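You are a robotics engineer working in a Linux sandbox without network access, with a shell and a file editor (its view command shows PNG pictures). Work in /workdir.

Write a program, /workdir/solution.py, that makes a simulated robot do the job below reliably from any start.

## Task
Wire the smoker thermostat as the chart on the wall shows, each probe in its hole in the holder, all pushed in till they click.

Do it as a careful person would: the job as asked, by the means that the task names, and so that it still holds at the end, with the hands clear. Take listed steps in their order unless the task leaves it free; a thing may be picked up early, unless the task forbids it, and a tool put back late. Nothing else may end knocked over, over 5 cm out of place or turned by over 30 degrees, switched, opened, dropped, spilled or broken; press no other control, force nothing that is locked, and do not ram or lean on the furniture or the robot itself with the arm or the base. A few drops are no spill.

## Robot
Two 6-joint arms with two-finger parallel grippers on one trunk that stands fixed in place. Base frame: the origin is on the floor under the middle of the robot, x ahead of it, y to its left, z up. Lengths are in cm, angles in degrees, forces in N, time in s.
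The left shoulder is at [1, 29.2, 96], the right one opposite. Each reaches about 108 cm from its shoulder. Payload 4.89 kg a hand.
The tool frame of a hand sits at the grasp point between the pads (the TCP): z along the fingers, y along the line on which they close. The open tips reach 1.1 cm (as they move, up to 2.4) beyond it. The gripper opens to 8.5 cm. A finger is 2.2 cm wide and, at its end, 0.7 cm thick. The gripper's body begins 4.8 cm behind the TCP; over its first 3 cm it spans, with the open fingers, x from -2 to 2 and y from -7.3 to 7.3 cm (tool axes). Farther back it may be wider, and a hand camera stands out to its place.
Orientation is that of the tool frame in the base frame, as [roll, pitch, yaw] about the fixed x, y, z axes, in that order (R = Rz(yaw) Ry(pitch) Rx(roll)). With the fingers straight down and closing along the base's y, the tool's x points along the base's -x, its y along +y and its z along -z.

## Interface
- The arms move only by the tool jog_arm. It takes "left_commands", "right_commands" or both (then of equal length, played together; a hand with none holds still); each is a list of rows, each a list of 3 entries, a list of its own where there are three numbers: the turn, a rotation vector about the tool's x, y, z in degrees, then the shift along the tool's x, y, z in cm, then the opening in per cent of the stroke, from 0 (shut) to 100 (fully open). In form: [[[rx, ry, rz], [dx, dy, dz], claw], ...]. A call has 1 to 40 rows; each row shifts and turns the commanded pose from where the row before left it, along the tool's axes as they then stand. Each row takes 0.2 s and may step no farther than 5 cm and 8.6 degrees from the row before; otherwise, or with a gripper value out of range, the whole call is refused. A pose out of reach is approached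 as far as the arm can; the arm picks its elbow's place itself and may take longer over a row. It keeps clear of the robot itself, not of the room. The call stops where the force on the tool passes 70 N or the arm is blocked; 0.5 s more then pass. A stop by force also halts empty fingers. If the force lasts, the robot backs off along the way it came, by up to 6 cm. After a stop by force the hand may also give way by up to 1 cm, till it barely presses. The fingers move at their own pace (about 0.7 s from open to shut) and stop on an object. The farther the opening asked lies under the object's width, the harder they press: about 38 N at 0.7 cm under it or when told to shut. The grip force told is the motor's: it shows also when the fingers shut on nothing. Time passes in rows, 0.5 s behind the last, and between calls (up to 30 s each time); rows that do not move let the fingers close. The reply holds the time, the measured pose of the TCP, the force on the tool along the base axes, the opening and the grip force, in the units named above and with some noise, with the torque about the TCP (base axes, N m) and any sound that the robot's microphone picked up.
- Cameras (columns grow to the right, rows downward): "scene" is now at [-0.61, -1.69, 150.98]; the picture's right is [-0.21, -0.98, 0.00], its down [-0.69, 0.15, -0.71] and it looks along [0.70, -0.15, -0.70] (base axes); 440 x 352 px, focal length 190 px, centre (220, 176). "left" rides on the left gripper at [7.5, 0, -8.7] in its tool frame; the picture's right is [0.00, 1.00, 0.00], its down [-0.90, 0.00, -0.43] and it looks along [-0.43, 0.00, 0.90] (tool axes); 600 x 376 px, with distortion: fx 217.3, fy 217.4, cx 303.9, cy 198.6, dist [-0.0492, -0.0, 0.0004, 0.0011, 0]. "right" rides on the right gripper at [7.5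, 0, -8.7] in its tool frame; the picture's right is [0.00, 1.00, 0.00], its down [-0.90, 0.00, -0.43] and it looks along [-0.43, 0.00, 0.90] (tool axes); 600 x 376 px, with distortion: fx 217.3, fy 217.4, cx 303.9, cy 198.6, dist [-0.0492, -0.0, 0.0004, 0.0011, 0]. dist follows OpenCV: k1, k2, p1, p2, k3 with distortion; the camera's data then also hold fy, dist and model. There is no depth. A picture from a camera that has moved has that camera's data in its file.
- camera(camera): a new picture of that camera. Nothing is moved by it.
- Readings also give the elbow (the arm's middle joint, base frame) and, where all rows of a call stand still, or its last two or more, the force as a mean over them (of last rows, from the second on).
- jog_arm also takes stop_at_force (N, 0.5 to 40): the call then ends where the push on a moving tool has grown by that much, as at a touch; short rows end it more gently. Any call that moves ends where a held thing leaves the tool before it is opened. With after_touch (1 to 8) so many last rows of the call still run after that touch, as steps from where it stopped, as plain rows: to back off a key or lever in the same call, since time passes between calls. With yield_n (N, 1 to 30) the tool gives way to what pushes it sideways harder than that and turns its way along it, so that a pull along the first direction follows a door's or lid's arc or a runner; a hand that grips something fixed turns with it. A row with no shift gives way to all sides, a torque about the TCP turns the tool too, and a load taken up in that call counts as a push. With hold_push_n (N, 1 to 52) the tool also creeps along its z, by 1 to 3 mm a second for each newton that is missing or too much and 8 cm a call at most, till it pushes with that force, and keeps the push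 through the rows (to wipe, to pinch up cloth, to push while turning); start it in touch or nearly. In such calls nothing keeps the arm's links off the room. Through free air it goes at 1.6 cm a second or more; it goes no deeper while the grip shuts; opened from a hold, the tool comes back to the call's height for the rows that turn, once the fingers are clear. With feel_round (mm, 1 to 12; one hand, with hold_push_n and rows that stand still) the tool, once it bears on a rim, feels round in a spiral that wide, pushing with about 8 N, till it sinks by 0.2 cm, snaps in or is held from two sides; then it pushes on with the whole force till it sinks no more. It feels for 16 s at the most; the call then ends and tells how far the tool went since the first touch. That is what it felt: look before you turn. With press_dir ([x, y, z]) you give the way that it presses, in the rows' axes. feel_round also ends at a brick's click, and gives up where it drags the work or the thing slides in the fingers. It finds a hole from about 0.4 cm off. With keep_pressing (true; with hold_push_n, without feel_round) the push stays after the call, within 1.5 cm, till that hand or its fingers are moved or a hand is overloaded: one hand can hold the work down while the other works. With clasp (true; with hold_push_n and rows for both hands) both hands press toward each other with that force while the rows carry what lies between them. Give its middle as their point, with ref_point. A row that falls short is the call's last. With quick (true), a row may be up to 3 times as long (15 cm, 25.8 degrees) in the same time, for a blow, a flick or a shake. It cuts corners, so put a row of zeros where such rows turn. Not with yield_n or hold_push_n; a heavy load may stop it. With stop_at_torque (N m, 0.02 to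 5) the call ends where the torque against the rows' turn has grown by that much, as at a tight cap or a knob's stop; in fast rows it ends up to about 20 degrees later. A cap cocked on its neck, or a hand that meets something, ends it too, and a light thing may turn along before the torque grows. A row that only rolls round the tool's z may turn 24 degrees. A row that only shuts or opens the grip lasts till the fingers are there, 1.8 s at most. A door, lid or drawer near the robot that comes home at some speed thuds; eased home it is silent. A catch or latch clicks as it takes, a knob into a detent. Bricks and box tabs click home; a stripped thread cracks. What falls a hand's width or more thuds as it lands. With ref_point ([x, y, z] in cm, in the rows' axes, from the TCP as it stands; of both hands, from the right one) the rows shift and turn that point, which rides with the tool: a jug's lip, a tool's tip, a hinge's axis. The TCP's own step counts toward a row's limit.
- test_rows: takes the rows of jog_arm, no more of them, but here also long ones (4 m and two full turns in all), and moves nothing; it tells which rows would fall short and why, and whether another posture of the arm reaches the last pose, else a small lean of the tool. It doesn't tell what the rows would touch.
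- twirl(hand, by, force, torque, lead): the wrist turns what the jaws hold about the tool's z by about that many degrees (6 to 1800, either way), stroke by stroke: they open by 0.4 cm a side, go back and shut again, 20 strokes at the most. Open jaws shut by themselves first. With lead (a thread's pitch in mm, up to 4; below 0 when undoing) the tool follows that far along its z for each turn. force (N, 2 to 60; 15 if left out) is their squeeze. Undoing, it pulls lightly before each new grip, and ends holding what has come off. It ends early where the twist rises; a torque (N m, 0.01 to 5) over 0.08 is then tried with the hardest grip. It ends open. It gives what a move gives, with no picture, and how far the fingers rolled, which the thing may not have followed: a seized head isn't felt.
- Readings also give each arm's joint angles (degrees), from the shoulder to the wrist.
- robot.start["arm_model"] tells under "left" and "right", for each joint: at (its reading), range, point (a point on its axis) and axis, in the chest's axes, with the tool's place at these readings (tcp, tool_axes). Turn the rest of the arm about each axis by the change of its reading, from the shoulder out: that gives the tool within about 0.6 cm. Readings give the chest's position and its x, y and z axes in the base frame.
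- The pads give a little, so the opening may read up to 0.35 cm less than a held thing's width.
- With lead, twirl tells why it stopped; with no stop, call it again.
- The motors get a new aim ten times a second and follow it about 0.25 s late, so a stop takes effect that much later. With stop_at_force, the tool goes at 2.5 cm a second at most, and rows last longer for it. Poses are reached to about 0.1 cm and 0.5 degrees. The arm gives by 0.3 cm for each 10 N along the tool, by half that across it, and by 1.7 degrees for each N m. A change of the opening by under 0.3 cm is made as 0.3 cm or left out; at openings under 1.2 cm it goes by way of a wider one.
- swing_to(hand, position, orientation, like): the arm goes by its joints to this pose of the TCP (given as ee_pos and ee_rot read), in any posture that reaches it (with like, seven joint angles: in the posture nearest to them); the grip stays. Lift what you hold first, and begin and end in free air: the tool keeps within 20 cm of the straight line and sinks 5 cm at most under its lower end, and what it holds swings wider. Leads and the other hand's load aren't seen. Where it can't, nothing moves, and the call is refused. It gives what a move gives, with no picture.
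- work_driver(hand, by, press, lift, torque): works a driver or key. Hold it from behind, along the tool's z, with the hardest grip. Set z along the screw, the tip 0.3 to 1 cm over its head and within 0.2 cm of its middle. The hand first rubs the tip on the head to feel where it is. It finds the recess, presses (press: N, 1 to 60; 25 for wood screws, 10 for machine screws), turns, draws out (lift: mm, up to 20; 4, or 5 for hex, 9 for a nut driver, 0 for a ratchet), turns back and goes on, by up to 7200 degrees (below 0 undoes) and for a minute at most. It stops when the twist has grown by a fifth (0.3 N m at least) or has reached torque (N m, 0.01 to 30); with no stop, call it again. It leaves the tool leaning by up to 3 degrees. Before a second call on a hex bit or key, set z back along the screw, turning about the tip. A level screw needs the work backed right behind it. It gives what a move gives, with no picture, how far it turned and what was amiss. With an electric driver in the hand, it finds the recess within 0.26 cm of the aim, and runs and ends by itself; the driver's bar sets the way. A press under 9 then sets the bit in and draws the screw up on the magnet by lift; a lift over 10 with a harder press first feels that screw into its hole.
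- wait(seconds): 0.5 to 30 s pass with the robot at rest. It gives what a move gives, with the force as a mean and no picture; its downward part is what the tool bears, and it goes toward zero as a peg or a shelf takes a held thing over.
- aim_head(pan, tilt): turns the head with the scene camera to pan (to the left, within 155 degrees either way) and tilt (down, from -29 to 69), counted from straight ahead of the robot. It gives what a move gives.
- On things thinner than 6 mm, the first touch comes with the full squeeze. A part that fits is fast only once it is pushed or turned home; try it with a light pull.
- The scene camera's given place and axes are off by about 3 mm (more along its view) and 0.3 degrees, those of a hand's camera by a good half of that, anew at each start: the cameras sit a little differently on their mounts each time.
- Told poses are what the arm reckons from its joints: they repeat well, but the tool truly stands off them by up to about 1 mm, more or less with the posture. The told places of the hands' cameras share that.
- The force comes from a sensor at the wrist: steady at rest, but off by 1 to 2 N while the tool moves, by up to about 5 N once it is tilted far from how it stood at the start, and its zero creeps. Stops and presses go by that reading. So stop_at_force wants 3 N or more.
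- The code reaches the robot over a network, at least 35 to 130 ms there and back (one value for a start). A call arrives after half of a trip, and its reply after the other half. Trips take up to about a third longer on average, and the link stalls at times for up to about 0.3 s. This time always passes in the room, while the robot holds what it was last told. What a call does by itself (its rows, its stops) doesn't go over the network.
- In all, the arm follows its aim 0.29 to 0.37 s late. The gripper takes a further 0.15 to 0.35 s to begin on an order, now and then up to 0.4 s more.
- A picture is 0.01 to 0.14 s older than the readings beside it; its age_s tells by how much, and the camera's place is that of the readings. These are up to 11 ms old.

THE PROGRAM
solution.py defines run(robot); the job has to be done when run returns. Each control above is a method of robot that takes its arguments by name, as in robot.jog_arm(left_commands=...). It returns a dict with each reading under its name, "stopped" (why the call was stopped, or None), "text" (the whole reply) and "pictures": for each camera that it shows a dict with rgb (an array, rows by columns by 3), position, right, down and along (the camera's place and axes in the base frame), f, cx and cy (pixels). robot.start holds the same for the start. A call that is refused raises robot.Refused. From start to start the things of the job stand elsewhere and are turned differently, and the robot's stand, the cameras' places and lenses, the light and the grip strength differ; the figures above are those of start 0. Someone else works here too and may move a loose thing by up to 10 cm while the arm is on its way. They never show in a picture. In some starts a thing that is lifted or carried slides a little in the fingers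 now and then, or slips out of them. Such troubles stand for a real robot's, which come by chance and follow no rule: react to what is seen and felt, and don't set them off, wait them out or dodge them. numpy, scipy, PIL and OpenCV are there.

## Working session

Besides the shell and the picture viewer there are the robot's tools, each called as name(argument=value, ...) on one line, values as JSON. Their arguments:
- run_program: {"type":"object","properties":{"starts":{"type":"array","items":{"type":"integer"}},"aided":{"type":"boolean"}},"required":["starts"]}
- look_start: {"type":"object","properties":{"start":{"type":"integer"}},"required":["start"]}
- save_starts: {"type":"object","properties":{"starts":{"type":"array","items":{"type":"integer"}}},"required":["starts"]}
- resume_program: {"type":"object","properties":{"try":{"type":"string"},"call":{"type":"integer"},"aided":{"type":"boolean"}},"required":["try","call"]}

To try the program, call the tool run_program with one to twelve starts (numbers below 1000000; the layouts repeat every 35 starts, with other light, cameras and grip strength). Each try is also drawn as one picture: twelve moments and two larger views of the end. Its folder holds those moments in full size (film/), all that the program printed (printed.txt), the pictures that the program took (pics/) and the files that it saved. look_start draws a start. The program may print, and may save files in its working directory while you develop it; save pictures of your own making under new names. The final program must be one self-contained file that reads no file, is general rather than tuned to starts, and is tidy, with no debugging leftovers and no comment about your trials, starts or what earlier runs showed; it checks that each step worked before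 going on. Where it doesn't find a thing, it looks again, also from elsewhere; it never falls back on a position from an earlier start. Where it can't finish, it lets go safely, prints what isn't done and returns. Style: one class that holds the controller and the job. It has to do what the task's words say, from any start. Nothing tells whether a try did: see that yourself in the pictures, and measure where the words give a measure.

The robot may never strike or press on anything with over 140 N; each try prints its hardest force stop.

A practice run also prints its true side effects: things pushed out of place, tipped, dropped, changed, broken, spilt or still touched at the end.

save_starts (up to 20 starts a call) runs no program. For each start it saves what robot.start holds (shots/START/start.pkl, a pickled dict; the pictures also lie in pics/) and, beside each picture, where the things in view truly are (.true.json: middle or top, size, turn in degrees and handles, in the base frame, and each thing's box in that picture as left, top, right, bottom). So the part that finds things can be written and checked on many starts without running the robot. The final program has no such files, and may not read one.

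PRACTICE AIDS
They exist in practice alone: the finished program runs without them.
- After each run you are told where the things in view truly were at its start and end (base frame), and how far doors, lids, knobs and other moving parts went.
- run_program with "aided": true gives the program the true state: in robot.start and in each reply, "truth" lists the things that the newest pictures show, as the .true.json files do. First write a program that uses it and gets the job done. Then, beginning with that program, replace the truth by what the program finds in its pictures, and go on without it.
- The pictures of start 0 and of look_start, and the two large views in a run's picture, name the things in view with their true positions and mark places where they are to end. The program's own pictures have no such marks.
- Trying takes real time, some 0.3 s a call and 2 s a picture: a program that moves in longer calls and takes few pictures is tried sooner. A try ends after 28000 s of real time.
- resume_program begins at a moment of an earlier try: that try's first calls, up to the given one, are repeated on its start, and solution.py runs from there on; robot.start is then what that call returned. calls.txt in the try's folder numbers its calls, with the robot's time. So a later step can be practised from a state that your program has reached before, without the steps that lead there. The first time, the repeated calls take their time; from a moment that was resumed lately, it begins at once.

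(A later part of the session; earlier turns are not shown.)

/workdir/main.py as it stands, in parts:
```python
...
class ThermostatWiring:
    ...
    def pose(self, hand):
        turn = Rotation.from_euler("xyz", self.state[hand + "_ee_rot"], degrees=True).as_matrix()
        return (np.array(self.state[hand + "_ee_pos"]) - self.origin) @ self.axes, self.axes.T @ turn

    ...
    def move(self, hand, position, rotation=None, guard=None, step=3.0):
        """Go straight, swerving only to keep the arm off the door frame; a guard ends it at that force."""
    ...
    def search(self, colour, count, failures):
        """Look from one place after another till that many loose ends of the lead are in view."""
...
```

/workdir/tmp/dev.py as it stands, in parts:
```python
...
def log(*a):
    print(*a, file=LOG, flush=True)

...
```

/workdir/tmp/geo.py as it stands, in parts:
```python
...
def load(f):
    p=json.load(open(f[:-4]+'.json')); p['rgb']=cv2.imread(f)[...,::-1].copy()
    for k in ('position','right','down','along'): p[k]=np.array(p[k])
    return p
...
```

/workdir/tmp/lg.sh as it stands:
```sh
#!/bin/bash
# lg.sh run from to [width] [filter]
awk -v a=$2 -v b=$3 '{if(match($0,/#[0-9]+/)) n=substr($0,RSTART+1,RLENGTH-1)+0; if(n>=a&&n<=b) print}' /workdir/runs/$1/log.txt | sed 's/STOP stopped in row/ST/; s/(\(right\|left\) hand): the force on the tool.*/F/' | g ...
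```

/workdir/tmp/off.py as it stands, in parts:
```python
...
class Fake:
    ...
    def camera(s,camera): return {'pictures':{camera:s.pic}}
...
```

View /workdir/runs/028_start513/film.png

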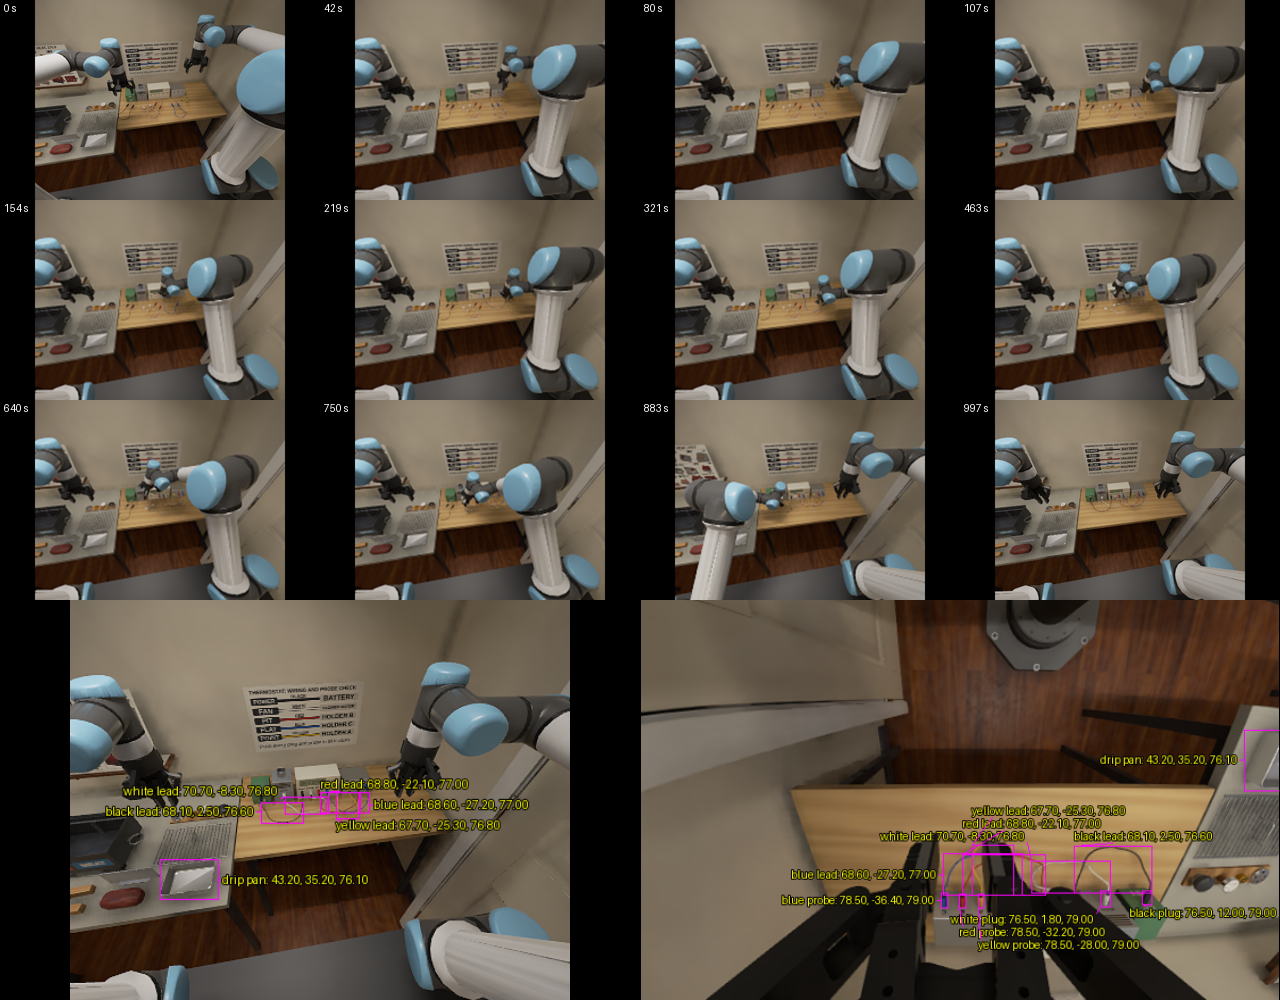

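```bash
cd /workdir && tmp/lg.sh 028_start513 84 119 150 'look\|^[<>] ease\|push_home'; echo; tmp/lg.sh 028_start513 426 437 150 'look'
```

```text
   . #84 t177 r n1 g- p[ -2.05 -14.7   19.96] h-0 F[0.3 0.  0.4] op2.97  
   . #85 t179 r n6 g- p[-10.61 -14.31  15.5 ] h-40 F[ 1.7 -0.5  0.3] op2.97  
   . #86 t182 r n2 g5.0 p[-10.61 -14.32   9.7 ] h-40 F[ 1.5 -0.5  0.7] op2.97  
  found end[blue [-10.18 -14.73   0.68] h-40 p0 m0.93 pin0.31] 
< approach #87 grip[right blue->HOLDER C at [-10.29 -14.62   0.68] h-40 skew0 t15 en0.0 covFalse flip0 behind0.0 op3.0 direct1 cost0.0]
   . #88 t184 r n1 g5.0 p[-10.67 -14.3    8.27] h-40 F[ 1.1 -0.5  0.8] op2.97  
   . #89 t186 r n2 g5.0 p[-10.67 -14.32   4.29] h-40 F[ 1.  -0.5  0.6] op2.97  
   . #90 t188 r n7 g5.0 p[-10.65 -14.31   2.72] h-40 F[ 1.3 -0.4  0.9] op2.97  
   . #91 t190 r n1 g- p[-10.66 -14.31   2.73] h-40 F[ 1.3 -0.4  1. ] op1.40  
< pick #92 True
> insert #92 grip[right blue->HOLDER C at [-10.29 -14.62   0.68] h-40 skew0 t15 en0.0 covFalse flip0 behind0.0 op3.0 direct1 cost0.0]
   . #93 t194 r n3 g6.0 p[-10.71 -14.3   11.02] h-40 F[ 1.8 -0.5 -0.6] op1.40  
   . #94 t198 r n10 g6.0 p[ -9.49 -22.36  11.08] h-0 F[ 1.3 -0.1 -0.3] op1.40  
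   . #95 t200 r n2 g6.0 p[ -8.15 -22.28   8.27] h0 F[ 0.3 -0.4  0.1] op1.40  
   . #96 t203 r n18 g9.0 p[ -7.03 -22.31   8.2 ] h-0 F[ 0.4 -0.3  0. ] op1.40 ST 12 F
   . #97 t204 r n1 g30.0 p[ -8.08 -22.34   8.23] h-0 F[ 1.7 -0.6  0.2] op1.40  
   . #98 t206 r n1 g6.0 p[ -8.08 -22.32   7.11] h-0 F[1.3 0.1 0.3] op1.40  
   . #99 t208 r n18 g9.0 p[ -7.02 -22.33   7.03] h-0 F[-0.5 -0.3 -0.4] op1.40 ST 11 F
   . #100 t210 r n1 g30.0 p[ -8.11 -22.36   7.05] h-0 F[ 1.7 -0.4 -0.3] op1.40  
   . #101 t210 r n1 g6.0 p[ -8.25 -22.33   7.09] h-0 F[ 1.3 -0.3  0.2] op1.40  
   . #102 t213 r n18 g9.0 p[ -7.07 -22.32   7.  ] h-0 F[-1.  -0.5 -0.1] op1.40 ST 12 F
   . #103 t214 r n1 g30.0 p[ -8.21 -22.31   7.09] h-0 F[ 1.5 -0.3  0.6] op1.40  
   . #104 t216 r n2 g6.0 p[ -8.01 -22.34   7.17] h0 F[ 0.7 -0.3  0.3] op1.40  
   . #105 t219 r n18 g9.0 p[ -6.92 -22.29   7.11] h0 F[-0.5 -0.3  0.2] op1.40 ST 12 F
   . #106 t220 r n1 g30.0 p[ -8.02 -22.35   7.12] h0 F[0.9 0.2 0.5] op1.40  
   . #107 t221 r n2 g6.0 p[ -8.25 -22.33   7.08] h-0 F[1.3 0.1 0.4] op1.40  
   . #108 t224 r n18 g9.0 p[ -7.01 -22.31   6.99] h-0 F[ 1.2 -0.6  0. ] op1.40 ST 13 F
> seat #108 grip[right blue->HOLDER C at [-10.29 -14.62   0.68] h-0 skew40 t19 en0.0 covFalse flip0 behind0.0 op3.0 direct1 cost0.0] -6.56064975364057
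   . #109 t238 r n2 g- p[ -6.29 -22.4    6.87] h-0 F[ 0.6 -0.7  0.1] op1.37 ST 2 (right hand): it sank and bears again, or is held from two sides; the
   . #110 t241 r n9 g15.0 p[ -3.69 -22.41   6.84] h-0 F[-0.8 -1.   1. ] op1.37  
   . #111 t245 r n18 g30.0 p[ -1.52 -22.39   6.71] h-0 F[-17.8  -0.8  -0.2] op1.37  
   . #112 t247 r n3 g- p[ -1.46 -22.41   6.71] h-0 F[-23.   -0.9   2.1] op1.37  
   . #113 t248 r n3 g- p[ -1.43 -22.42   6.72] h0 F[-32.4  -0.3   2.2] op1.37  
   . #114 t249 r n1 g- p[ -1.47 -22.41   6.7 ] h0 F[-8.5  0.5 -0.7] op1.37  
> press_again #114 right HOLDER C
   . #115 t250 r n1 g- p[ -1.47 -22.41   6.72] h0 F[ 1.  -0.2  0.4] op2.49  
   . #116 t253 r n9 g5.0 p[ -4.71 -22.38   6.47] h-0 F[ 0.8 -0.3  0.7] op2.49  
   . #117 t254 r n1 g- p[ -4.71 -22.37   6.48] h-0 F[ 0.6 -0.1  0.8] op0.00  
< press_again #117 False
< seat #117 False
   . #118 t257 r n2 g30.0 p[ -9.   -22.3    6.49] h-0 F[ 0.8 -0.3  0.1] op0.00  
< insert #118 False
   . #119 t258 r n1 g- p[ -9.01 -22.3    6.49] h-0 F[ 0.8 -0.3  0.1] op3.00  
> search #119 blue 1 1

   . #427 t969 r n15 g- p[-35.66 -18.02  34.9 ] h-0 F[0.2 1.  0.8] op2.49  
   . #428 t974 l n14 g- p[-0.2  20.   20.04] h0 F[ 0.3 -0.8  0.3] op2.49  
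< inspect #429 {'PIT', 'BATTERY', 'POINT', 'FLAT', 'HOLDER A', 'FAN', 'POWER', 'HOLDER C', 'HOLDER B', 'BLOWER'}
> secure #429 HOLDER C
> press_again #429 right HOLDER C
   . #430 t978 l n14 g- p[-27.94  45.88  33.02] h-0 F[ 0.6  0.1 -0.6] op2.49  
   . #431 t981 r n12 g- p[ -5.96 -22.37  15.46] h-0 F[0.8 0.7 1. ] op2.49  
   . #432 t982 r n1 g5.0 p[ -5.9  -22.37  12.99] h-0 F[0.9 0.3 0.7] op2.49  
   . #433 t986 r n17 g5.0 p[ -4.95 -22.36   6.4 ] h-0 F[0.8 0.4 0.6] op2.49  
   . #434 t988 r n1 g- p[ -5.   -22.35   6.42] h-0 F[-0.4  1.   0.7] op0.25  
< press_again #434 False
   . #435 t990 r n1 g- p[ -5.   -22.35   6.42] h-0 F[0.9 0.5 0.6] op2.49  
< secure #435 False
   . #436 t994 r n4 g6.0 p[ -5.02 -22.32  15.53] h-0 F[0.8 0.6 0.2] op2.49  
   . #437 t997 r n13 g- p[-35.69 -18.1   35.  ] h0 F[0.5 1.  0.6] op2.49  
origin [ 77.73 -14.03  74.  ] [np.float64(0.06935119331336947), np.float64(-0.0010733441062455995), np.float64(0.0680905510383667), np.float64(0.05258
```

```bash
cd /workdir && tmp/lg.sh 028_start152 84 127 125 'look\|^[<>] ease\|push_home\| g30.0 .*op1...  $'; echo; tmp/lg.sh 028_start441 50 94 125 'look\|^[<>] ease\|push_home\| g30.0 .*op1...  $'
```

```text
   . #84 t184 r n1 g- p[ -3.43 -13.84  20.01] h0 F[-0.4 -0.3  0. ] op2.96  
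   . #85 t186 r n7 g- p[-11.92 -13.43  15.48] h-43 F[0.2 0.  0.4] op2.96  
   . #86 t189 r n2 g5.0 p[-11.93 -13.44   9.69] h-43 F[-0.2  0.6  0.2] op2.96  
  found end[blue [-11.49 -13.78   0.68] h-43 p0 m0.92 pin0.21] 
< approach #87 grip[right blue->HOLDER C at [-11.61 -13.71   0.68] h-43 skew0 t15 en0.0 covFalse flip0 behind0.0 op3.0 direct
   . #88 t191 r n1 g5.0 p[-11.96 -13.35   8.15] h-43 F[-0.3  0.6  0.6] op2.96  
   . #89 t193 r n2 g5.0 p[-11.99 -13.36   4.33] h-43 F[-0.3  0.4  0.2] op2.96  
   . #90 t195 r n7 g5.0 p[-11.97 -13.35   2.74] h-43 F[-0.3  0.   0.5] op2.96  
   . #91 t197 r n1 g- p[-11.97 -13.35   2.75] h-43 F[-0.4  0.8  0.7] op1.41  
< pick #92 True
> insert #92 grip[right blue->HOLDER C at [-11.61 -13.71   0.68] h-43 skew0 t15 en0.0 covFalse flip0 behind0.0 op3.0 direct1 
   . #93 t201 r n3 g6.0 p[-12.05 -13.36  11.06] h-43 F[ 0.4  0.5 -0.7] op1.41  
   . #94 t206 r n11 g6.0 p[ -9.52 -22.37  11.08] h-0 F[-0.7  0.7  0.1] op1.41  
   . #95 t208 r n2 g6.0 p[ -8.19 -22.39   8.24] h-0 F[-0.9  0.6  0.3] op1.41  
   . #96 t210 r n18 g9.0 p[ -7.46 -22.34   8.23] h-0 F[-2.3  0.6 -0.9] op1.41 ST 9 F
   . #98 t212 r n1 g6.0 p[ -8.1  -22.4    7.08] h-0 F[-0.4  0.3  0.5] op1.41  
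   . #99 t214 r n18 g9.0 p[ -7.46 -22.36   7.06] h-0 F[-1.   0.8  0.1] op1.41 ST 8 F
   . #101 t216 r n1 g6.0 p[ -8.29 -22.42   7.11] h0 F[-0.4  1.1  0. ] op1.41  
   . #102 t219 r n18 g9.0 p[ -7.51 -22.33   7.  ] h0 F[-2.1  0.4 -0.2] op1.41 ST 9 F
   . #104 t221 r n2 g6.0 p[ -8.02 -22.42   7.14] h0 F[-0.4  0.5 -0.5] op1.41  
   . #105 t223 r n18 g9.0 p[ -7.39 -22.41   7.1 ] h0 F[-1.5  0.4 -0.3] op1.41 ST 9 F
   . #107 t225 r n2 g6.0 p[ -8.29 -22.44   7.12] h-0 F[-0.5  0.1 -0.1] op1.41  
   . #108 t228 r n18 g9.0 p[ -7.48 -22.4    6.96] h-0 F[-1.9  0.7 -0.5] op1.41 ST 10 F
   . #110 t230 r n2 g6.0 p[ -8.25 -22.14   7.13] h0 F[-0.8  0.4  0.1] op1.41  
   . #111 t232 r n18 g9.0 p[ -7.4  -22.11   7.04] h0 F[-1.9  0.4 -0.3] op1.41 ST 9 F
   . #113 t234 r n1 g6.0 p[ -8.16 -22.7    7.11] h0 F[-0.9  0.4 -0.1] op1.41  
   . #114 t237 r n18 g9.0 p[ -7.36 -22.63   7.05] h0 F[-2.1  0.5 -0.3] op1.41 ST 10 F
   . #116 t239 r n2 g6.0 p[ -7.96 -22.42   7.2 ] h0 F[-0.4 -0.3 -0.3] op1.41  
   . #117 t241 r n18 g9.0 p[ -7.25 -22.37   7.08] h0 F[-1.7  0.6 -0.5] op1.41 ST 9 F
   . #119 t244 r n3 g6.0 p[ -8.38 -22.47   7.02] h-0 F[-0.4  0.7 -0.2] op1.41  
   . #120 t246 r n18 g9.0 p[ -7.41 -22.4    7.03] h-0 F[-2.4  0.7 -0.3] op1.41 ST 11 F
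> seat #120 grip[right blue->HOLDER C at [-11.61 -13.71   0.68] h-0 skew43 t22 en0.0 covFalse flip0 behind0.0 op3.0 direct1 c
   . #121 t265 r n2 g- p[ -2.74 -22.34   6.81] h-0 F[-2.6  0.6  0.8] op1.37 ST 2 (right hand): it sank and bears again, or is
   . #122 t267 r n8 g30.0 p[ -2.61 -22.32   6.75] h-0 F[-2.1  0.9  0.3] op1.37 ST 8 F
> press_again #122 right HOLDER C
   . #123 t268 r n1 g- p[ -2.49 -22.33   6.79] h-0 F[-1.4  0.8  0.3] op2.52  
   . #124 t270 r n6 g5.0 p[ -4.9  -22.36   6.41] h-0 F[-0.4 -0.2  0.2] op2.52  
   . #125 t272 r n1 g- p[ -4.9  -22.36   6.41] h-0 F[-0.3 -0.3  0.2] op0.00  
< press_again #125 False
< seat #125 False
   . #126 t274 r n2 g30.0 p[ -8.94 -22.39   6.38] h-0 F[-0.5 -0.1 -0.2] op0.00  
< insert #126 False
   . #127 t276 r n1 g- p[ -8.96 -22.39   6.4 ] h-0 F[-0.2 -0.1  0.1] op3.00  
> search #127 blue 1 1

  found end[blue [-15.31 -12.62   0.68] h-62 p0 m0.91 pin0.12] 
< plan #50 grip[right blue->HOLDER C at [-15.42 -12.4    0.68] h-62 skew0 t15 en0.0 cov? flip0 behind0.0 op3.0 direct1 cost0.
   . #51 t105 r n1 g- p[ -7.28 -12.35  19.98] h0 F[0.7 0.2 0.2] op2.96  
   . #52 t107 r n10 g- p[-15.68 -11.93  15.38] h-62 F[0.3 0.2 0.3] op2.96  
   . #53 t110 r n2 g5.0 p[-15.66 -11.93   9.64] h-62 F[-0.7  0.8  0.7] op2.96  
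  found end[blue [-15.3  -12.45   0.68] h-62 p0 m0.95 pin0.25] 
< approach #54 grip[right blue->HOLDER C at [-15.42 -12.32   0.68] h-62 skew0 t15 en0.0 covFalse flip0 behind0.0 op3.0 direct
   . #55 t113 r n1 g5.0 p[-15.63 -11.82   8.16] h-62 F[-0.6  0.6  0.3] op2.96  
   . #56 t115 r n2 g5.0 p[-15.66 -11.88   4.28] h-62 F[-0.4 -0.2  1.1] op2.96  
   . #57 t117 r n7 g5.0 p[-15.66 -11.86   2.71] h-62 F[-0.4  0.5  0.8] op2.96  
   . #58 t119 r n1 g- p[-15.66 -11.86   2.71] h-62 F[-0.5  0.2  1. ] op1.40  
< pick #59 True
> insert #59 grip[right blue->HOLDER C at [-15.42 -12.32   0.68] h-62 skew0 t15 en0.0 covFalse flip0 behind0.0 op3.0 direct1 
   . #60 t124 r n3 g6.0 p[-15.61 -11.82  11.03] h-62 F[ 0.   0.3 -0.5] op1.40  
   . #61 t130 r n16 g6.0 p[ -9.58 -22.35  10.97] h-0 F[-0.7  0.1  1. ] op1.40  
   . #62 t132 r n2 g6.0 p[ -8.18 -22.35   8.22] h-0 F[-0.3 -0.1  1.5] op1.40  
   . #63 t134 r n18 g9.0 p[ -7.16 -22.35   8.16] h-0 F[-1.7 -0.4  0.7] op1.40 ST 11 F
   . #65 t137 r n1 g6.0 p[ -8.14 -22.41   7.1 ] h0 F[-0.2  0.5  0.8] op1.40  
   . #66 t140 r n18 g9.0 p[ -7.17 -22.35   7.05] h0 F[-1.5  0.5  0.5] op1.40 ST 11 F
   . #68 t142 r n1 g6.0 p[ -8.2  -22.35   7.05] h-0 F[-0.1  0.2  0.5] op1.40  
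   . #69 t145 r n18 g9.0 p[ -7.21 -22.35   6.97] h-0 F[-0.9  0.   0.5] op1.40 ST 11 F
   . #71 t147 r n2 g6.0 p[ -8.1  -22.41   7.09] h0 F[-0.2  0.6  0.4] op1.40  
   . #72 t150 r n18 g9.0 p[ -7.1  -22.37   7.04] h0 F[-0.4 -0.3  0.6] op1.40 ST 11 F
   . #74 t152 r n2 g6.0 p[ -8.28 -22.38   7.07] h0 F[0.5 0.3 0.2] op1.40  
   . #75 t155 r n18 g9.0 p[ -7.22 -22.38   6.97] h0 F[-1.7  0.5  0.5] op1.40 ST 11 F
   . #77 t158 r n2 g6.0 p[ -8.16 -22.17   7.09] h0 F[-0.6 -0.3  0.2] op1.40  
   . #78 t161 r n18 g9.0 p[ -7.11 -22.1    6.96] h-0 F[-1.2 -0.2  0.6] op1.40 ST 11 F
   . #80 t163 r n1 g6.0 p[ -8.14 -22.62   7.12] h0 F[-0.3 -0.4  0.7] op1.40  
   . #81 t166 r n18 g9.0 p[ -7.09 -22.63   6.98] h-0 F[-0.9  0.3  0.3] op1.40 ST 11 F
   . #83 t168 r n2 g6.0 p[ -8.05 -22.35   7.07] h-0 F[0.5 0.1 0.3] op1.40  
   . #84 t171 r n18 g9.0 p[ -6.99 -22.33   7.02] h-0 F[-0.5  0.5  0.4] op1.40 ST 11 F
   . #86 t174 r n3 g6.0 p[ -8.4  -22.38   7.01] h-0 F[-0.6  0.2  0.5] op1.40  
   . #87 t177 r n18 g9.0 p[ -7.08 -22.35   6.94] h-0 F[-2.1  0.2  0.8] op1.40 ST 13 F
> seat #87 grip[right blue->HOLDER C at [-15.42 -12.32   0.68] h-0 skew62 t22 en0.0 covFalse flip0 behind0.0 op3.0 direct1 co
   . #88 t199 r n2 g- p[ -2.64 -22.15   7.33] h-0 F[-2.5  0.2  1.3] op1.36 ST 2 (right hand): it sank and bears again, or is 
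   . #89 t202 r n9 g30.0 p[ -2.52 -22.14   7.23] h-0 F[-5.3 -0.1  1.5] op1.36 ST 9 F
> press_again #89 right HOLDER C
   . #90 t204 r n1 g- p[ -2.54 -22.15   7.25] h-0 F[-0.9 -0.5  2. ] op2.52  
   . #91 t206 r n7 g5.0 p[ -4.86 -22.39   6.48] h-0 F[0.1 0.1 0.5] op2.52  
   . #92 t208 r n1 g- p[ -4.86 -22.39   6.47] h-0 F[0.3 0.  0.3] op0.00  
< press_again #92 False
< seat #92 False
   . #93 t210 r n2 g30.0 p[ -8.99 -22.43   6.39] h-0 F[0.5 0.1 0.3] op0.00  
< insert #93 False
   . #94 t211 r n1 g- p[ -8.98 -22.42   6.38] h-0 F[0.3 0.5 0.1] op3.00  
> search #94 blue 1 1
```

```bash
cd /workdir && cat > tmp/prb.py <<'EOF'
import re,glob,sys,os
rows=[]
for d in sorted(glob.glob('runs/02[1247]_*')):
    L=open(d+'/log.txt').read().split('\n')
    for i,l in enumerate(L):
        if l.startswith('  inhand HOLDER'):
            j=i
            while not L[j].startswith('< insert'): j+=1
            k=i
            while not L[k].startswith('< approach'): k-=1
            f=[x for x in L[k-8:k] if x.startswith('  found end')][-1:]
            seg=L[i:j+1]; pk=sum(' g9.0 ' in x for x in seg)
            if any('DROP' in x for x in seg+L[i-4:i]): continue
            m=re.search(r'HOLDER (\w) off \[(.*)\] h (\S+) tilt (\d+)',l); off=list(map(float,m[2].split()))
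            v=re.search(r'look v(\d+)',L[i-1])
            rows.append((os.path.basename(d),v[1],m[1],off,m[3],int(m[4]),pk,sum(x.startswith('> ease') for x in seg),L[j].split()[-1],re.search(r'tilt(\d+)',f[0])[1] if f and 'tilt' in f[0] else '?',re.search(r'\] h-?\d+ skew\S+ (t-?\d+)',L[k])[1], re.search(r'at \[(.*?)\]',L[k])[1].split()[2]))
import collections
print(len(rows),collections.Counter(r[5] for r in rows).most_common())
for r in rows:
    if r[6]>2 or r[8]=='False' or abs(r[5]-90)>1: print(*r)
EOF
python3 tmp/prb.py
```

```text
161 [(90, 114), (89, 9), (91, 9), (92, 5), (85, 5), (88, 5), (87, 4), (86, 2), (84, 2), (82, 1), (93, 1), (57, 1), (95, 1), (98, 1), (52, 1)]
021_start1 020 B [0.0, 0.06, -0.02] 0.0 90 2 0 False 90 t15 0.68
021_start10 035 A [-0.07, 0.04, 0.06] 0.0 90 2 0 False 90 t15 0.68
021_start10 040 A [-0.2, -0.14, 0.04] 4.0 92 2 0 True 90 t15 0.68
021_start18 027 B [0.25, -0.01, 0.03] 0.0 90 2 0 False 90 t15 0.68
021_start18 033 B [0.31, 0.01, 0.05] 0.0 91 2 0 False 90 t15 0.68
021_start18 047 B [0.32, 0.8, -0.02] -24.0 85 2 0 False 84 t15 0.68
021_start18 052 B [0.18, 1.26, 0.31] -37.0 82 2 0 False 80 t15 0.68
021_start18 099 A [-0.08, 0.16, -0.06] -5.0 85 2 0 False 84 t15 0.68
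021_start18 104 A [0.24, -0.42, -0.0] 15.0 85 2 0 False 84 t8 0.68
021_start19 035 A [0.02, -0.08, 0.11] 1.0 92 2 0 True 90 t15 0.68
021_start6 017 C [0.39, 0.01, -0.12] 0.0 87 2 0 False 90 t15 0.68
021_start6 022 C [0.17, 0.0, -0.01] 1.0 85 2 0 False 84 t15 0.68
021_start6 027 C [0.27, 0.03, 0.02] 0.0 86 2 0 False 84 t15 0.68
021_start6 037 C [0.07, 0.02, -0.0] -2.0 84 2 0 False 84 t15 0.68
021_start6 042 C [0.08, 0.18, 0.03] -6.0 87 2 0 True 84 t15 0.68
022_start33 022 C [-0.12, 0.04, -0.11] -1.0 88 3 0 True 90 t15 0.68
022_start33 042 A [-0.09, 0.12, -0.09] -1.0 88 3 0 True 90 t15 0.68
022_start34 022 C [0.14, -0.02, -0.12] 0.0 88 7 0 True 90 t15 0.68
022_start34 027 B [0.42, -0.01, -0.01] 1.0 90 1 1 False 90 t15 0.68
022_start42 017 C [0.28, -0.03, 0.21] 0.0 92 4 1 True 90 t15 0.68
022_start45 020 B [-0.2, -0.01, -0.01] 0.0 88 2 0 True 89 t15 0.68
022_start61 046 A [0.05, 0.04, 0.08] 0.0 90 2 1 False 90 t15 0.68
024_start34 027 B [0.39, -0.03, 0.0] 0.0 90 1 3 False 90 t15 0.68
024_start36 020 B [0.25, -0.08, -0.2] 0.0 87 3 0 True 90 t15 0.68
024_start37 027 B [-0.06, -0.01, -0.01] 4.0 86 3 2 True 90 t15 0.68
024_start41 047 A [-0.02, -0.09, 0.11] 1.0 93 4 0 True 90 t8 0.68
024_start61 050 A [-0.02, 0.01, -0.17] 0.0 92 2 1 True 90 t15 0.68
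027_start1 024 B [0.14, 0.04, -0.08] 0.0 88 3 0 True 90 t15 0.68
027_start10 039 A [-0.33, 0.29, -1.22] -7.0 57 1 0 False 84 t15 0.68
027_start18 032 B [0.04, -0.02, -0.02] 2.0 84 3 2 True 84 t15 0.68
027_start18 054 A [-0.1, 0.0, 0.19] 0.0 92 2 0 True 90 t8 0.68
027_start2 031 B [0.11, -0.06, -0.07] 3.0 87 2 0 True 90 t15 0.68
027_start4 058 A [-0.21, -0.02, 0.39] 0.0 95 9 3 False 96 t8 0.68
027_start5 026 C [-0.23, 0.01, 0.57] -1.0 98 9 3 False 97 t15 0.68
027_start9 043 A [-0.49, 0.4, -1.37] -12.0 52 1 0 False 89 t8 0.68
027_start9 048 A [-0.03, 0.16, -0.06] -5.0 85 3 0 True 85 t15 0.68
```

```bash
cd /workdir && for r in 152:80:130 441:47:97 513:80:122; do IFS=: read a b c <<< $r; tmp/lg.sh 028_start$a $b $c 100 | grep "look" | awk -v a=$a '{printf "%s:%s%s ",a,$2,$3}'; echo; done; cat tmp/vm.py; python3 tmp/vm.py 3 1 1 028_start152:14,15,16,17 028_start441:9,10,11,12 028_start513:14,15,16,17
```

```text
152:v017#81 152:v018#83 152:v019#87 152:v020#92 152:v021#130 
441:v011#48 441:v012#50 441:v013#54 441:v014#59 441:v015#97 
513:v017#81 513:v018#83 513:v019#87 513:v020#92 513:v021#122 
import sys,pickle,cv2,numpy as np,glob
# usage: vm.py cols scale crop(0/1) run:id,id ...
cols=int(sys.argv[1]); sc=float(sys.argv[2]); crop=int(sys.argv[3]); ims=[]
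for a in sys.argv[4:]:
  d,ids=a.split(':')
  for i in ids.split(','):
    v=pickle.load(open(f'/workdir/runs/{d}/v{int(i):03d}.pkl','rb')); im=np.ascontiguousarray(v['pic']['rgb'][::-1,::-1,::-1])
    if crop==1: im=im[70:230,235:360]
    if crop==2: im=im[100:376,130:470]
    im=np.clip(im*(150/np.percentile(im,90)),0,255).astype(np.uint8)
    im=cv2.resize(im,None,fx=sc,fy=sc,interpolation=cv2.INTER_CUBIC); cv2.putText(im,d[9:]+':'+i,(5,18),0,0.6,(0,255,255),1); ims.append(im)
while len(ims)%cols: ims.append(ims[0]*0)
cv2.imwrite('/workdir/tmp/a.png',np.vstack([np.hstack(ims[i:i+cols]) for i in range(0,len(ims),cols)]))
```

```bash
cd /workdir && python3 tmp/vm.py 3 1.3 2 028_start152:18,19,20 028_start441:12,13,14 028_start513:18,19,20
```

```text
(no output)
```

View /workdir/tmp/a.png

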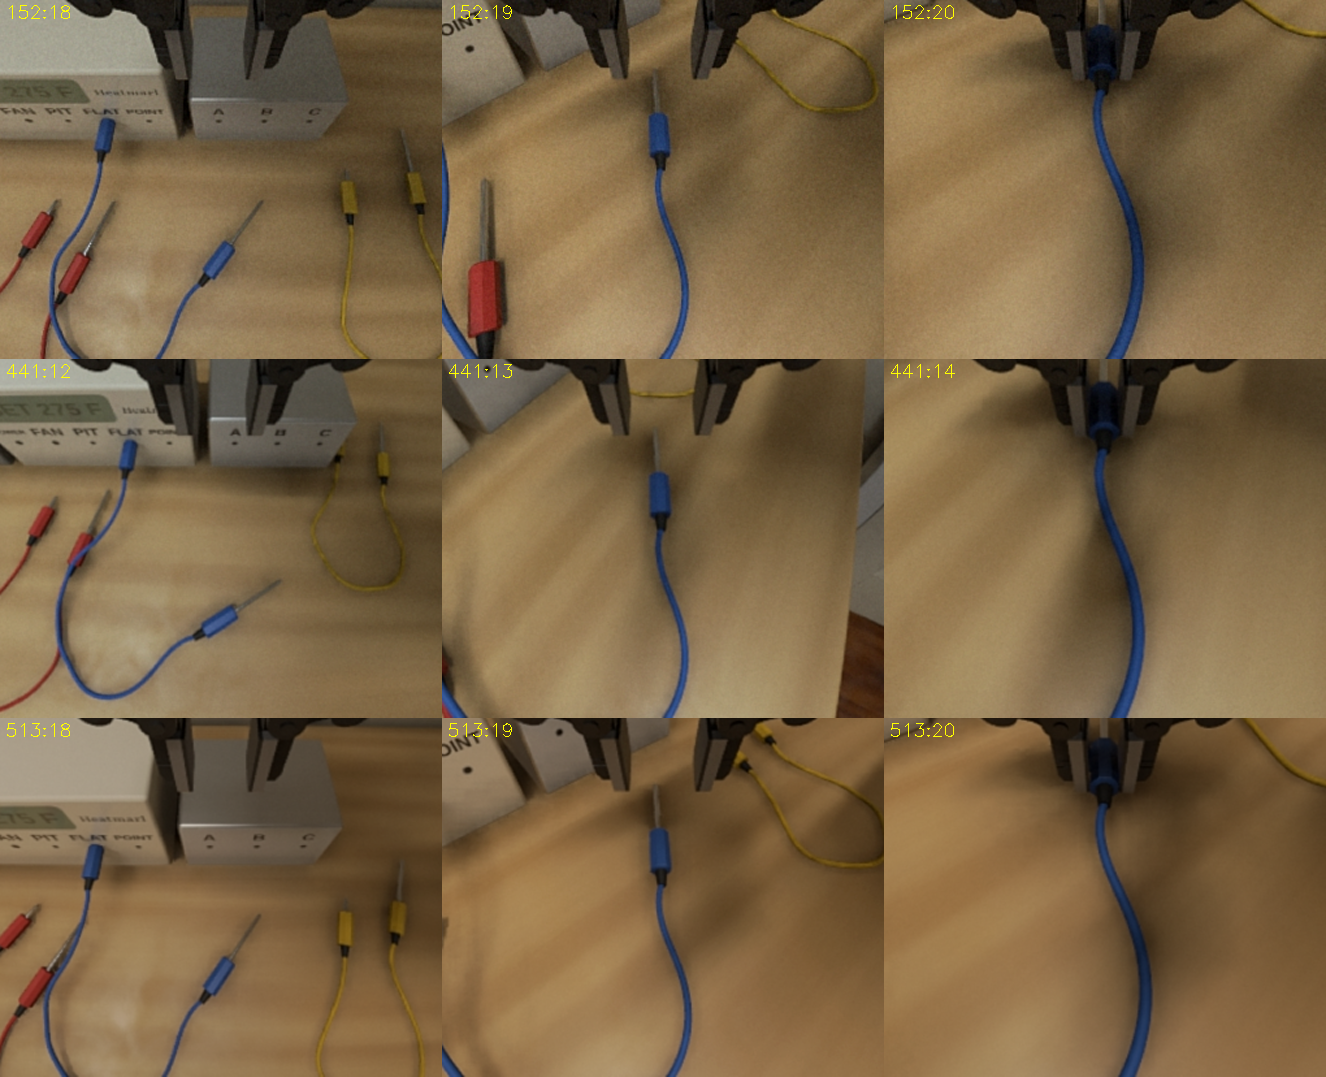

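```bash
cd /workdir && cat > solution.py <<'EOF'
import pickle
def run(robot):
    r = robot.camera(camera="right")
    T = r["truth"]; T = T.get("things", T) if isinstance(T, dict) else T
    print([(t["name"], t["centre"], t["yaw"], t["tilt"]) for t in T if "blue p" in t["name"]], robot.start["right_ee_pos"], robot.start["right_ee_rot"])
    pickle.dump(r, open("r.pkl", "wb"))
EOF
```

```text
(no output)
```

resume_program(try="028_start152", call=95, aided=true)

```text
start 152: the program ran to its end; ended at 208 s after 1 calls; force stops 0; side effects: th blue b is still touched; picture: runs/029_start152/film.png
truly, at the start (base frame, cm): black lead middle [55.9, 13.9, 74.1]; black plug middle [65.8, 14.2, 74.7], turned -103.0 degrees; black plug middle [64.6, 9.3, 74.7], turned -103.0 degrees; white lead middle [67.2, 8.4, 74.3]; white plug middle [77.0, 9.6, 74.7], turned -98.0 degrees; white plug middle [76.2, 4.5, 74.7], turned -98.0 degrees; red lead middle [63.9, -10.1, 74.3]; red plug middle [74.1, -11.6, 74.7], turned -112.0 degrees; red probe middle [72.5, -16.5, 74.7], turned -112.0 degrees; blue lead middle [63.0, -25.8, 74.3]; blue plug middle [73.0, -23.4, 74.7], turned -90.0 degrees; blue probe middle [73.3, -28.6, 74.7], turned -90.0 degrees; yellow lead middle [64.5, -45.5, 74.3]; yellow plug middle [71.7, -38.0, 74.7], turned -58.0 degrees; yellow probe middle [74.7, -42.2, 74.7], turned -57.0 degrees; drip pan middle [48.2, 35.2, 76.1], turned 0.0 degrees
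truly, at the end (base frame, cm): black lead middle [55.9, 13.9, 74.1]; black plug middle [65.8, 14.2, 74.7], turned -103.0 degrees; black plug middle [64.6, 9.3, 74.7], turned -103.0 degrees; white lead middle [67.2, 8.4, 74.3]; white plug middle [77.0, 9.6, 74.7], turned -98.0 degrees; white plug middle [76.2, 4.5, 74.7], turned -98.0 degrees; red lead middle [63.9, -10.1, 74.3]; red plug middle [74.1, -11.6, 74.7], turned -112.0 degrees; red probe middle [72.5, -16.5, 74.7], turned -112.0 degrees; blue lead middle [70.9, -26.4, 77.7]; blue plug middle [81.7, -17.8, 79.0], turned -90.0 degrees; blue probe middle [77.8, -36.4, 80.2], turned -90.0 degrees; yellow lead middle [68.2, -43.3, 74.3]; yellow plug middle [77.1, -40.5, 74.7], turned -98.0 degrees; yellow probe middle [79.6, -47.7, 74.7], turned -96.0 degrees; drip pan middle [48.2, 35.2, 76.1], turned 0.0 degrees
[('blue plug', [81.7, -17.8, 79.0], -90.0, 90), ('blue probe', [77.8, -36.4, 80.2], -90.0, 91)] [74.76, -36.44, 82.26] [-180.0, 15.3, 179.8]
```

resume_program(try="028_start441", call=62, aided=true)

```text
start 441: the program ran to its end; ended at 132 s after 1 calls; force stops 0; side effects: th blue b is still touched; picture: runs/030_start441/film.png
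truly, at the start (base frame, cm): black lead middle [68.2, 12.7, 74.4]; black plug middle [76.8, 17.6, 74.7], turned -75.0 degrees; black plug middle [77.9, 12.5, 74.7], turned -78.0 degrees; white lead middle [67.0, 3.4, 74.3]; white plug middle [76.6, 1.2, 74.7], turned -119.0 degrees; white plug middle [74.2, -3.4, 74.7], turned -118.0 degrees; red lead middle [71.1, -8.6, 74.3]; red probe middle [80.5, -13.7, 74.7], turned -104.0 degrees; blue lead middle [66.3, -20.2, 74.3]; blue plug middle [76.2, -23.0, 74.7], turned -120.0 degrees; blue probe middle [73.9, -27.7, 74.7], turned -120.0 degrees; yellow lead middle [80.5, -40.4, 74.3]; yellow plug middle [90.8, -40.5, 74.7], turned -104.0 degrees; yellow probe middle [89.9, -45.5, 74.7], turned -104.0 degrees; drip pan middle [53.2, 35.2, 76.1], turned 0.0 degrees
truly, at the end (base frame, cm): black lead middle [68.2, 12.7, 74.4]; black plug middle [76.8, 17.6, 74.7], turned -75.0 degrees; black plug middle [77.9, 12.5, 74.7], turned -78.0 degrees; white lead middle [67.0, 3.4, 74.3]; white plug middle [76.6, 1.2, 74.7], turned -119.0 degrees; white plug middle [74.2, -3.4, 74.7], turned -118.0 degrees; red lead middle [71.1, -8.6, 74.3]; red plug middle [81.4, -8.6, 74.7], turned -104.0 degrees; red probe middle [80.5, -13.7, 74.7], turned -104.0 degrees; blue lead middle [75.7, -26.3, 77.7]; blue plug middle [86.7, -17.8, 79.0], turned -90.0 degrees; blue probe middle [82.5, -36.4, 80.3], turned -90.0 degrees; yellow lead middle [80.5, -40.4, 74.3]; yellow probe middle [89.9, -45.5, 74.7], turned -104.0 degrees; drip pan middle [53.2, 35.2, 76.1], turned 0.0 degrees; cooking grate middle [70.3, 38.2, 75.9], turned -90.0 degrees
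[('blue plug', [86.7, -17.8, 79.0], -90.0, 90), ('blue probe', [82.5, -36.4, 80.3], -90.0, 91)] [79.69, -36.28, 82.22] [-179.7, 14.9, 179.8]
```

resume_program(try="028_start513", call=95, aided=true)

```text
start 513: the program ran to its end; ended at 200 s after 1 calls; force stops 0; side effects: th blue b is still touched; picture: runs/031_start513/film.png
truly, at the start (base frame, cm): black lead middle [63.9, 17.2, 74.3]; black plug middle [73.6, 15.3, 74.7], turned -116.0 degrees; black plug middle [71.3, 10.7, 74.7], turned -116.0 degrees; white lead middle [60.6, -6.0, 74.4]; white plug middle [68.2, 1.2, 74.7], turned -54.0 degrees; white plug middle [70.0, -4.6, 74.7], turned -64.0 degrees; red lead middle [61.3, -6.6, 74.4]; red plug middle [71.4, -9.8, 74.7], turned -122.0 degrees; red probe middle [68.5, -14.1, 74.7], turned -117.0 degrees; blue lead middle [58.4, -28.3, 74.3]; blue plug middle [67.9, -24.2, 74.7], turned -80.0 degrees; blue probe middle [69.1, -29.2, 74.7], turned -81.0 degrees; yellow lead middle [63.5, -33.9, 74.3]; yellow plug middle [73.8, -34.7, 74.7], turned -108.0 degrees; yellow probe middle [72.5, -39.7, 74.7], turned -109.0 degrees; chimney cap middle [74.7, 28.5, 76.6], turned -90.0 degrees
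truly, at the end (base frame, cm): black lead middle [63.9, 17.2, 74.3]; black plug middle [73.6, 15.3, 74.7], turned -116.0 degrees; black plug middle [71.3, 10.7, 74.7], turned -116.0 degrees; white lead middle [60.6, -6.0, 74.4]; white plug middle [68.2, 1.2, 74.7], turned -54.0 degrees; white plug middle [70.0, -4.6, 74.7], turned -64.0 degrees; red lead middle [61.3, -6.6, 74.4]; red plug middle [71.4, -9.8, 74.7], turned -122.0 degrees; red probe middle [68.5, -14.1, 74.7], turned -117.0 degrees; blue lead middle [65.7, -26.3, 77.7]; blue plug middle [76.7, -17.8, 79.0], turned -90.0 degrees; blue probe middle [72.4, -36.3, 80.3], turned -90.0 degrees; yellow lead middle [63.1, -41.3, 74.3]; yellow plug middle [71.7, -40.6, 74.7], turned -103.0 degrees; yellow probe middle [74.2, -46.5, 74.7], turned -112.0 degrees; drip pan middle [43.2, 35.2, 76.1], turned 0.0 degrees
[('blue plug', [76.7, -17.8, 79.0], -90.0, 91), ('blue probe', [72.4, -36.3, 80.3], -90.0, 91)] [69.5, -36.28, 82.26] [-179.9, 15.0, 179.9]
```

resume_program(try="028_start152", call=105, aided=true)

```text
start 152: the program ran to its end; ended at 223 s after 1 calls; force stops 0; side effects: th blue b is still touched; picture: runs/032_start152/film.png
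truly, at the start (base frame, cm): black lead middle [55.9, 13.9, 74.1]; black plug middle [65.8, 14.2, 74.7], turned -103.0 degrees; black plug middle [64.6, 9.3, 74.7], turned -103.0 degrees; white lead middle [67.2, 8.4, 74.3]; white plug middle [77.0, 9.6, 74.7], turned -98.0 degrees; white plug middle [76.2, 4.5, 74.7], turned -98.0 degrees; red lead middle [63.9, -10.1, 74.3]; red plug middle [74.1, -11.6, 74.7], turned -112.0 degrees; red probe middle [72.5, -16.5, 74.7], turned -112.0 degrees; blue lead middle [63.0, -25.8, 74.3]; blue plug middle [73.0, -23.4, 74.7], turned -90.0 degrees; blue probe middle [73.3, -28.6, 74.7], turned -90.0 degrees; yellow lead middle [64.5, -45.5, 74.3]; yellow plug middle [71.7, -38.0, 74.7], turned -58.0 degrees; yellow probe middle [74.7, -42.2, 74.7], turned -57.0 degrees; drip pan middle [48.2, 35.2, 76.1], turned 0.0 degrees
truly, at the end (base frame, cm): black lead middle [55.9, 13.9, 74.1]; black plug middle [65.8, 14.2, 74.7], turned -103.0 degrees; black plug middle [64.6, 9.3, 74.7], turned -103.0 degrees; white lead middle [67.2, 8.4, 74.3]; red lead middle [63.9, -10.1, 74.3]; red plug middle [74.1, -11.6, 74.7], turned -112.0 degrees; red probe middle [72.5, -16.5, 74.7], turned -112.0 degrees; blue lead middle [71.3, -26.4, 76.8]; blue plug middle [81.7, -17.8, 79.0], turned -90.0 degrees; blue probe middle [78.5, -36.4, 79.1], turned -90.0 degrees; yellow lead middle [68.2, -43.3, 74.3]; yellow plug middle [77.1, -40.5, 74.7], turned -98.0 degrees; yellow probe middle [79.6, -47.7, 74.7], turned -96.0 degrees; drip pan middle [48.2, 35.2, 76.1], turned 0.0 degrees; cooking grate middle [65.3, 38.2, 75.9], turned -90.0 degrees; heat baffle middle [52.3, 55.2, 77.2], turned 0.0 degrees
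[('blue plug', [81.7, -17.8, 79.0], -90.0, 90), ('blue probe', [78.5, -36.4, 79.1], -90.0, 93)] [75.57, -36.44, 81.11] [179.9, 13.2, -179.9]
```

resume_program(try="028_start441", call=72, aided=true)

```text
start 441: the program ran to its end; ended at 150 s after 1 calls; force stops 0; side effects: th blue b is still touched; picture: runs/033_start441/film.png
truly, at the start (base frame, cm): black lead middle [68.2, 12.7, 74.4]; black plug middle [76.8, 17.6, 74.7], turned -75.0 degrees; black plug middle [77.9, 12.5, 74.7], turned -78.0 degrees; white lead middle [67.0, 3.4, 74.3]; white plug middle [76.6, 1.2, 74.7], turned -119.0 degrees; white plug middle [74.2, -3.4, 74.7], turned -118.0 degrees; red lead middle [71.1, -8.6, 74.3]; red probe middle [80.5, -13.7, 74.7], turned -104.0 degrees; blue lead middle [66.3, -20.2, 74.3]; blue plug middle [76.2, -23.0, 74.7], turned -120.0 degrees; blue probe middle [73.9, -27.7, 74.7], turned -120.0 degrees; yellow lead middle [80.5, -40.4, 74.3]; yellow plug middle [90.8, -40.5, 74.7], turned -104.0 degrees; yellow probe middle [89.9, -45.5, 74.7], turned -104.0 degrees; drip pan middle [53.2, 35.2, 76.1], turned 0.0 degrees
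truly, at the end (base frame, cm): black lead middle [68.2, 12.7, 74.4]; black plug middle [76.8, 17.6, 74.7], turned -75.0 degrees; white lead middle [67.0, 3.4, 74.3]; white plug middle [76.6, 1.2, 74.7], turned -119.0 degrees; white plug middle [74.2, -3.4, 74.7], turned -118.0 degrees; red lead middle [71.1, -8.6, 74.3]; red plug middle [81.4, -8.6, 74.7], turned -104.0 degrees; red probe middle [80.5, -13.7, 74.7], turned -104.0 degrees; blue lead middle [76.3, -26.4, 76.7]; blue plug middle [86.7, -17.8, 79.0], turned -90.0 degrees; blue probe middle [83.5, -36.4, 79.1], turned -89.0 degrees; yellow lead middle [80.5, -40.4, 74.3]; yellow probe middle [89.9, -45.5, 74.7], turned -104.0 degrees; drip pan middle [53.2, 35.2, 76.1], turned 0.0 degrees; cooking grate middle [70.3, 38.2, 75.9], turned -90.0 degrees; heat baffle middle [57.3, 55.2, 77.2], turned 0.0 degrees
[('blue plug', [86.7, -17.8, 79.0], -90.0, 90), ('blue probe', [83.5, -36.4, 79.1], -89.0, 94)] [80.79, -36.32, 81.04] [179.9, 12.9, -179.8]
```

```bash
cd /workdir && python3 - <<'EOF'
import pickle,cv2,numpy as np
ims=[]
for d in ('029_start152','032_start152','030_start441','033_start441','031_start513'):
    r=pickle.load(open(f'runs/{d}/r.pkl','rb')); im=r['pictures']['right']['rgb'][::-1,::-1,::-1][40:170,265:330]
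    im=np.clip(im*(170/np.percentile(im,95)),0,255).astype(np.uint8)
    ims.append(cv2.resize(im,None,fx=4,fy=4,interpolation=cv2.INTER_CUBIC))
cv2.imwrite('tmp/a.png',np.hstack(ims))
EOF
```

```text
(no output)
```

View /workdir/tmp/a.png

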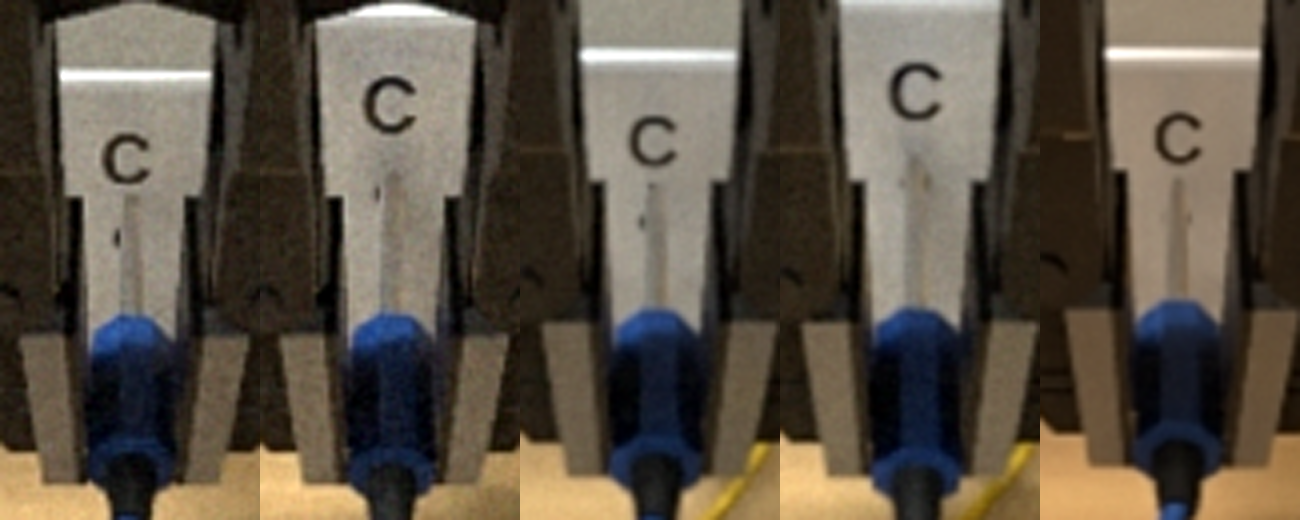

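```bash
cd /workdir && cat main.py > solution.py && cat >> solution.py <<'EOF'

def run(robot):
    np.set_printoptions(precision=2, suppress=True)
    c = ThermostatWiring(robot); h = "right"; c.opening[h] = 0.0
    p0, R = c.pose(h)
    def tilt():
        T = robot.camera(camera=h)["truth"]; T = T.get("things", T) if isinstance(T, dict) else T
        return [(t["centre"], t["tilt"]) for t in T if "blue probe" in t["name"]]
    for f, st, n in ((3.0, 0.05, 5), (4.0, 0.07, 5), (6.0, 0.07, 5), (9.0, 0.15, 3)):
        out = []
        for i in range(n):
            c.move(h, p0 + [1.9, 0, 0], R, f, st); out.append(np.round(c.pose(h)[0] - p0, 2)[[0, 2]])
            c.move(h, p0, R, 30)
        print(f, st, *out, tilt())
EOF
```

```text
(no output)
```

resume_program(try="028_start441", call=62, aided=true)

```text
start 441: the program ran to its end; ended at 242 s after 40 calls; force stops 0; side effects: th blue b is still touched; picture: runs/034_start441/film.png
truly, at the start (base frame, cm): black lead middle [68.2, 12.7, 74.4]; black plug middle [76.8, 17.6, 74.7], turned -75.0 degrees; black plug middle [77.9, 12.5, 74.7], turned -78.0 degrees; white lead middle [67.0, 3.4, 74.3]; white plug middle [76.6, 1.2, 74.7], turned -119.0 degrees; white plug middle [74.2, -3.4, 74.7], turned -118.0 degrees; red lead middle [71.1, -8.6, 74.3]; red probe middle [80.5, -13.7, 74.7], turned -104.0 degrees; blue lead middle [66.3, -20.2, 74.3]; blue plug middle [76.2, -23.0, 74.7], turned -120.0 degrees; blue probe middle [73.9, -27.7, 74.7], turned -120.0 degrees; yellow lead middle [80.5, -40.4, 74.3]; yellow plug middle [90.8, -40.5, 74.7], turned -104.0 degrees; yellow probe middle [89.9, -45.5, 74.7], turned -104.0 degrees; drip pan middle [53.2, 35.2,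 76.1], turned 0.0 degrees
truly, at the end (base frame, cm): black lead middle [68.2, 12.7, 74.4]; black plug middle [76.8, 17.6, 74.7], turned -75.0 degrees; white lead middle [67.0, 3.4, 74.3]; white plug middle [76.6, 1.2, 74.7], turned -119.0 degrees; white plug middle [74.2, -3.4, 74.7], turned -118.0 degrees; red lead middle [71.1, -8.6, 74.3]; red plug middle [81.4, -8.6, 74.7], turned -104.0 degrees; red probe middle [80.5, -13.7, 74.7], turned -104.0 degrees; blue lead middle [75.7, -25.7, 77.3]; blue plug middle [86.7, -17.8, 79.0], turned -90.0 degrees; blue probe middle [82.5, -35.2, 80.5], turned -90.0 degrees; yellow lead middle [80.5, -40.4, 74.3]; yellow plug middle [90.8, -40.5, 74.7], turned -104.0 degrees; yellow probe middle [89.9, -45.5, 74.7], turned -104.0 degrees; drip pan middle [53.2, 35.2, 76.1], turned 0.0 degrees; cooking grate middle [70.3, 38.2, 75.9], turned -90.0 degrees
3.0 0.05 [1.   0.07] [1.02 0.  ] [0.99 0.09] [ 1.01 -0.07] [1.02 0.1 ] [([82.5, -35.2, 80.2], 91)]
4.0 0.07 [ 1.01 -0.13] [1.01 0.11] [1.   0.06] [ 1.04 -0.05] [ 1.02 -0.02] [([82.5, -35.2, 80.2], 91)]
6.0 0.07 [1.02 0.08] [1.02 0.15] [1.   0.05] [ 1.01 -0.08] [ 0.99 -0.07] [([82.5, -35.2, 80.3], 92)]
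9.0 0.15 [ 1.01 -0.03] [ 1.03 -0.08] [ 1.04 -0.02] [([82.5, -35.2, 80.5], 95)]
```

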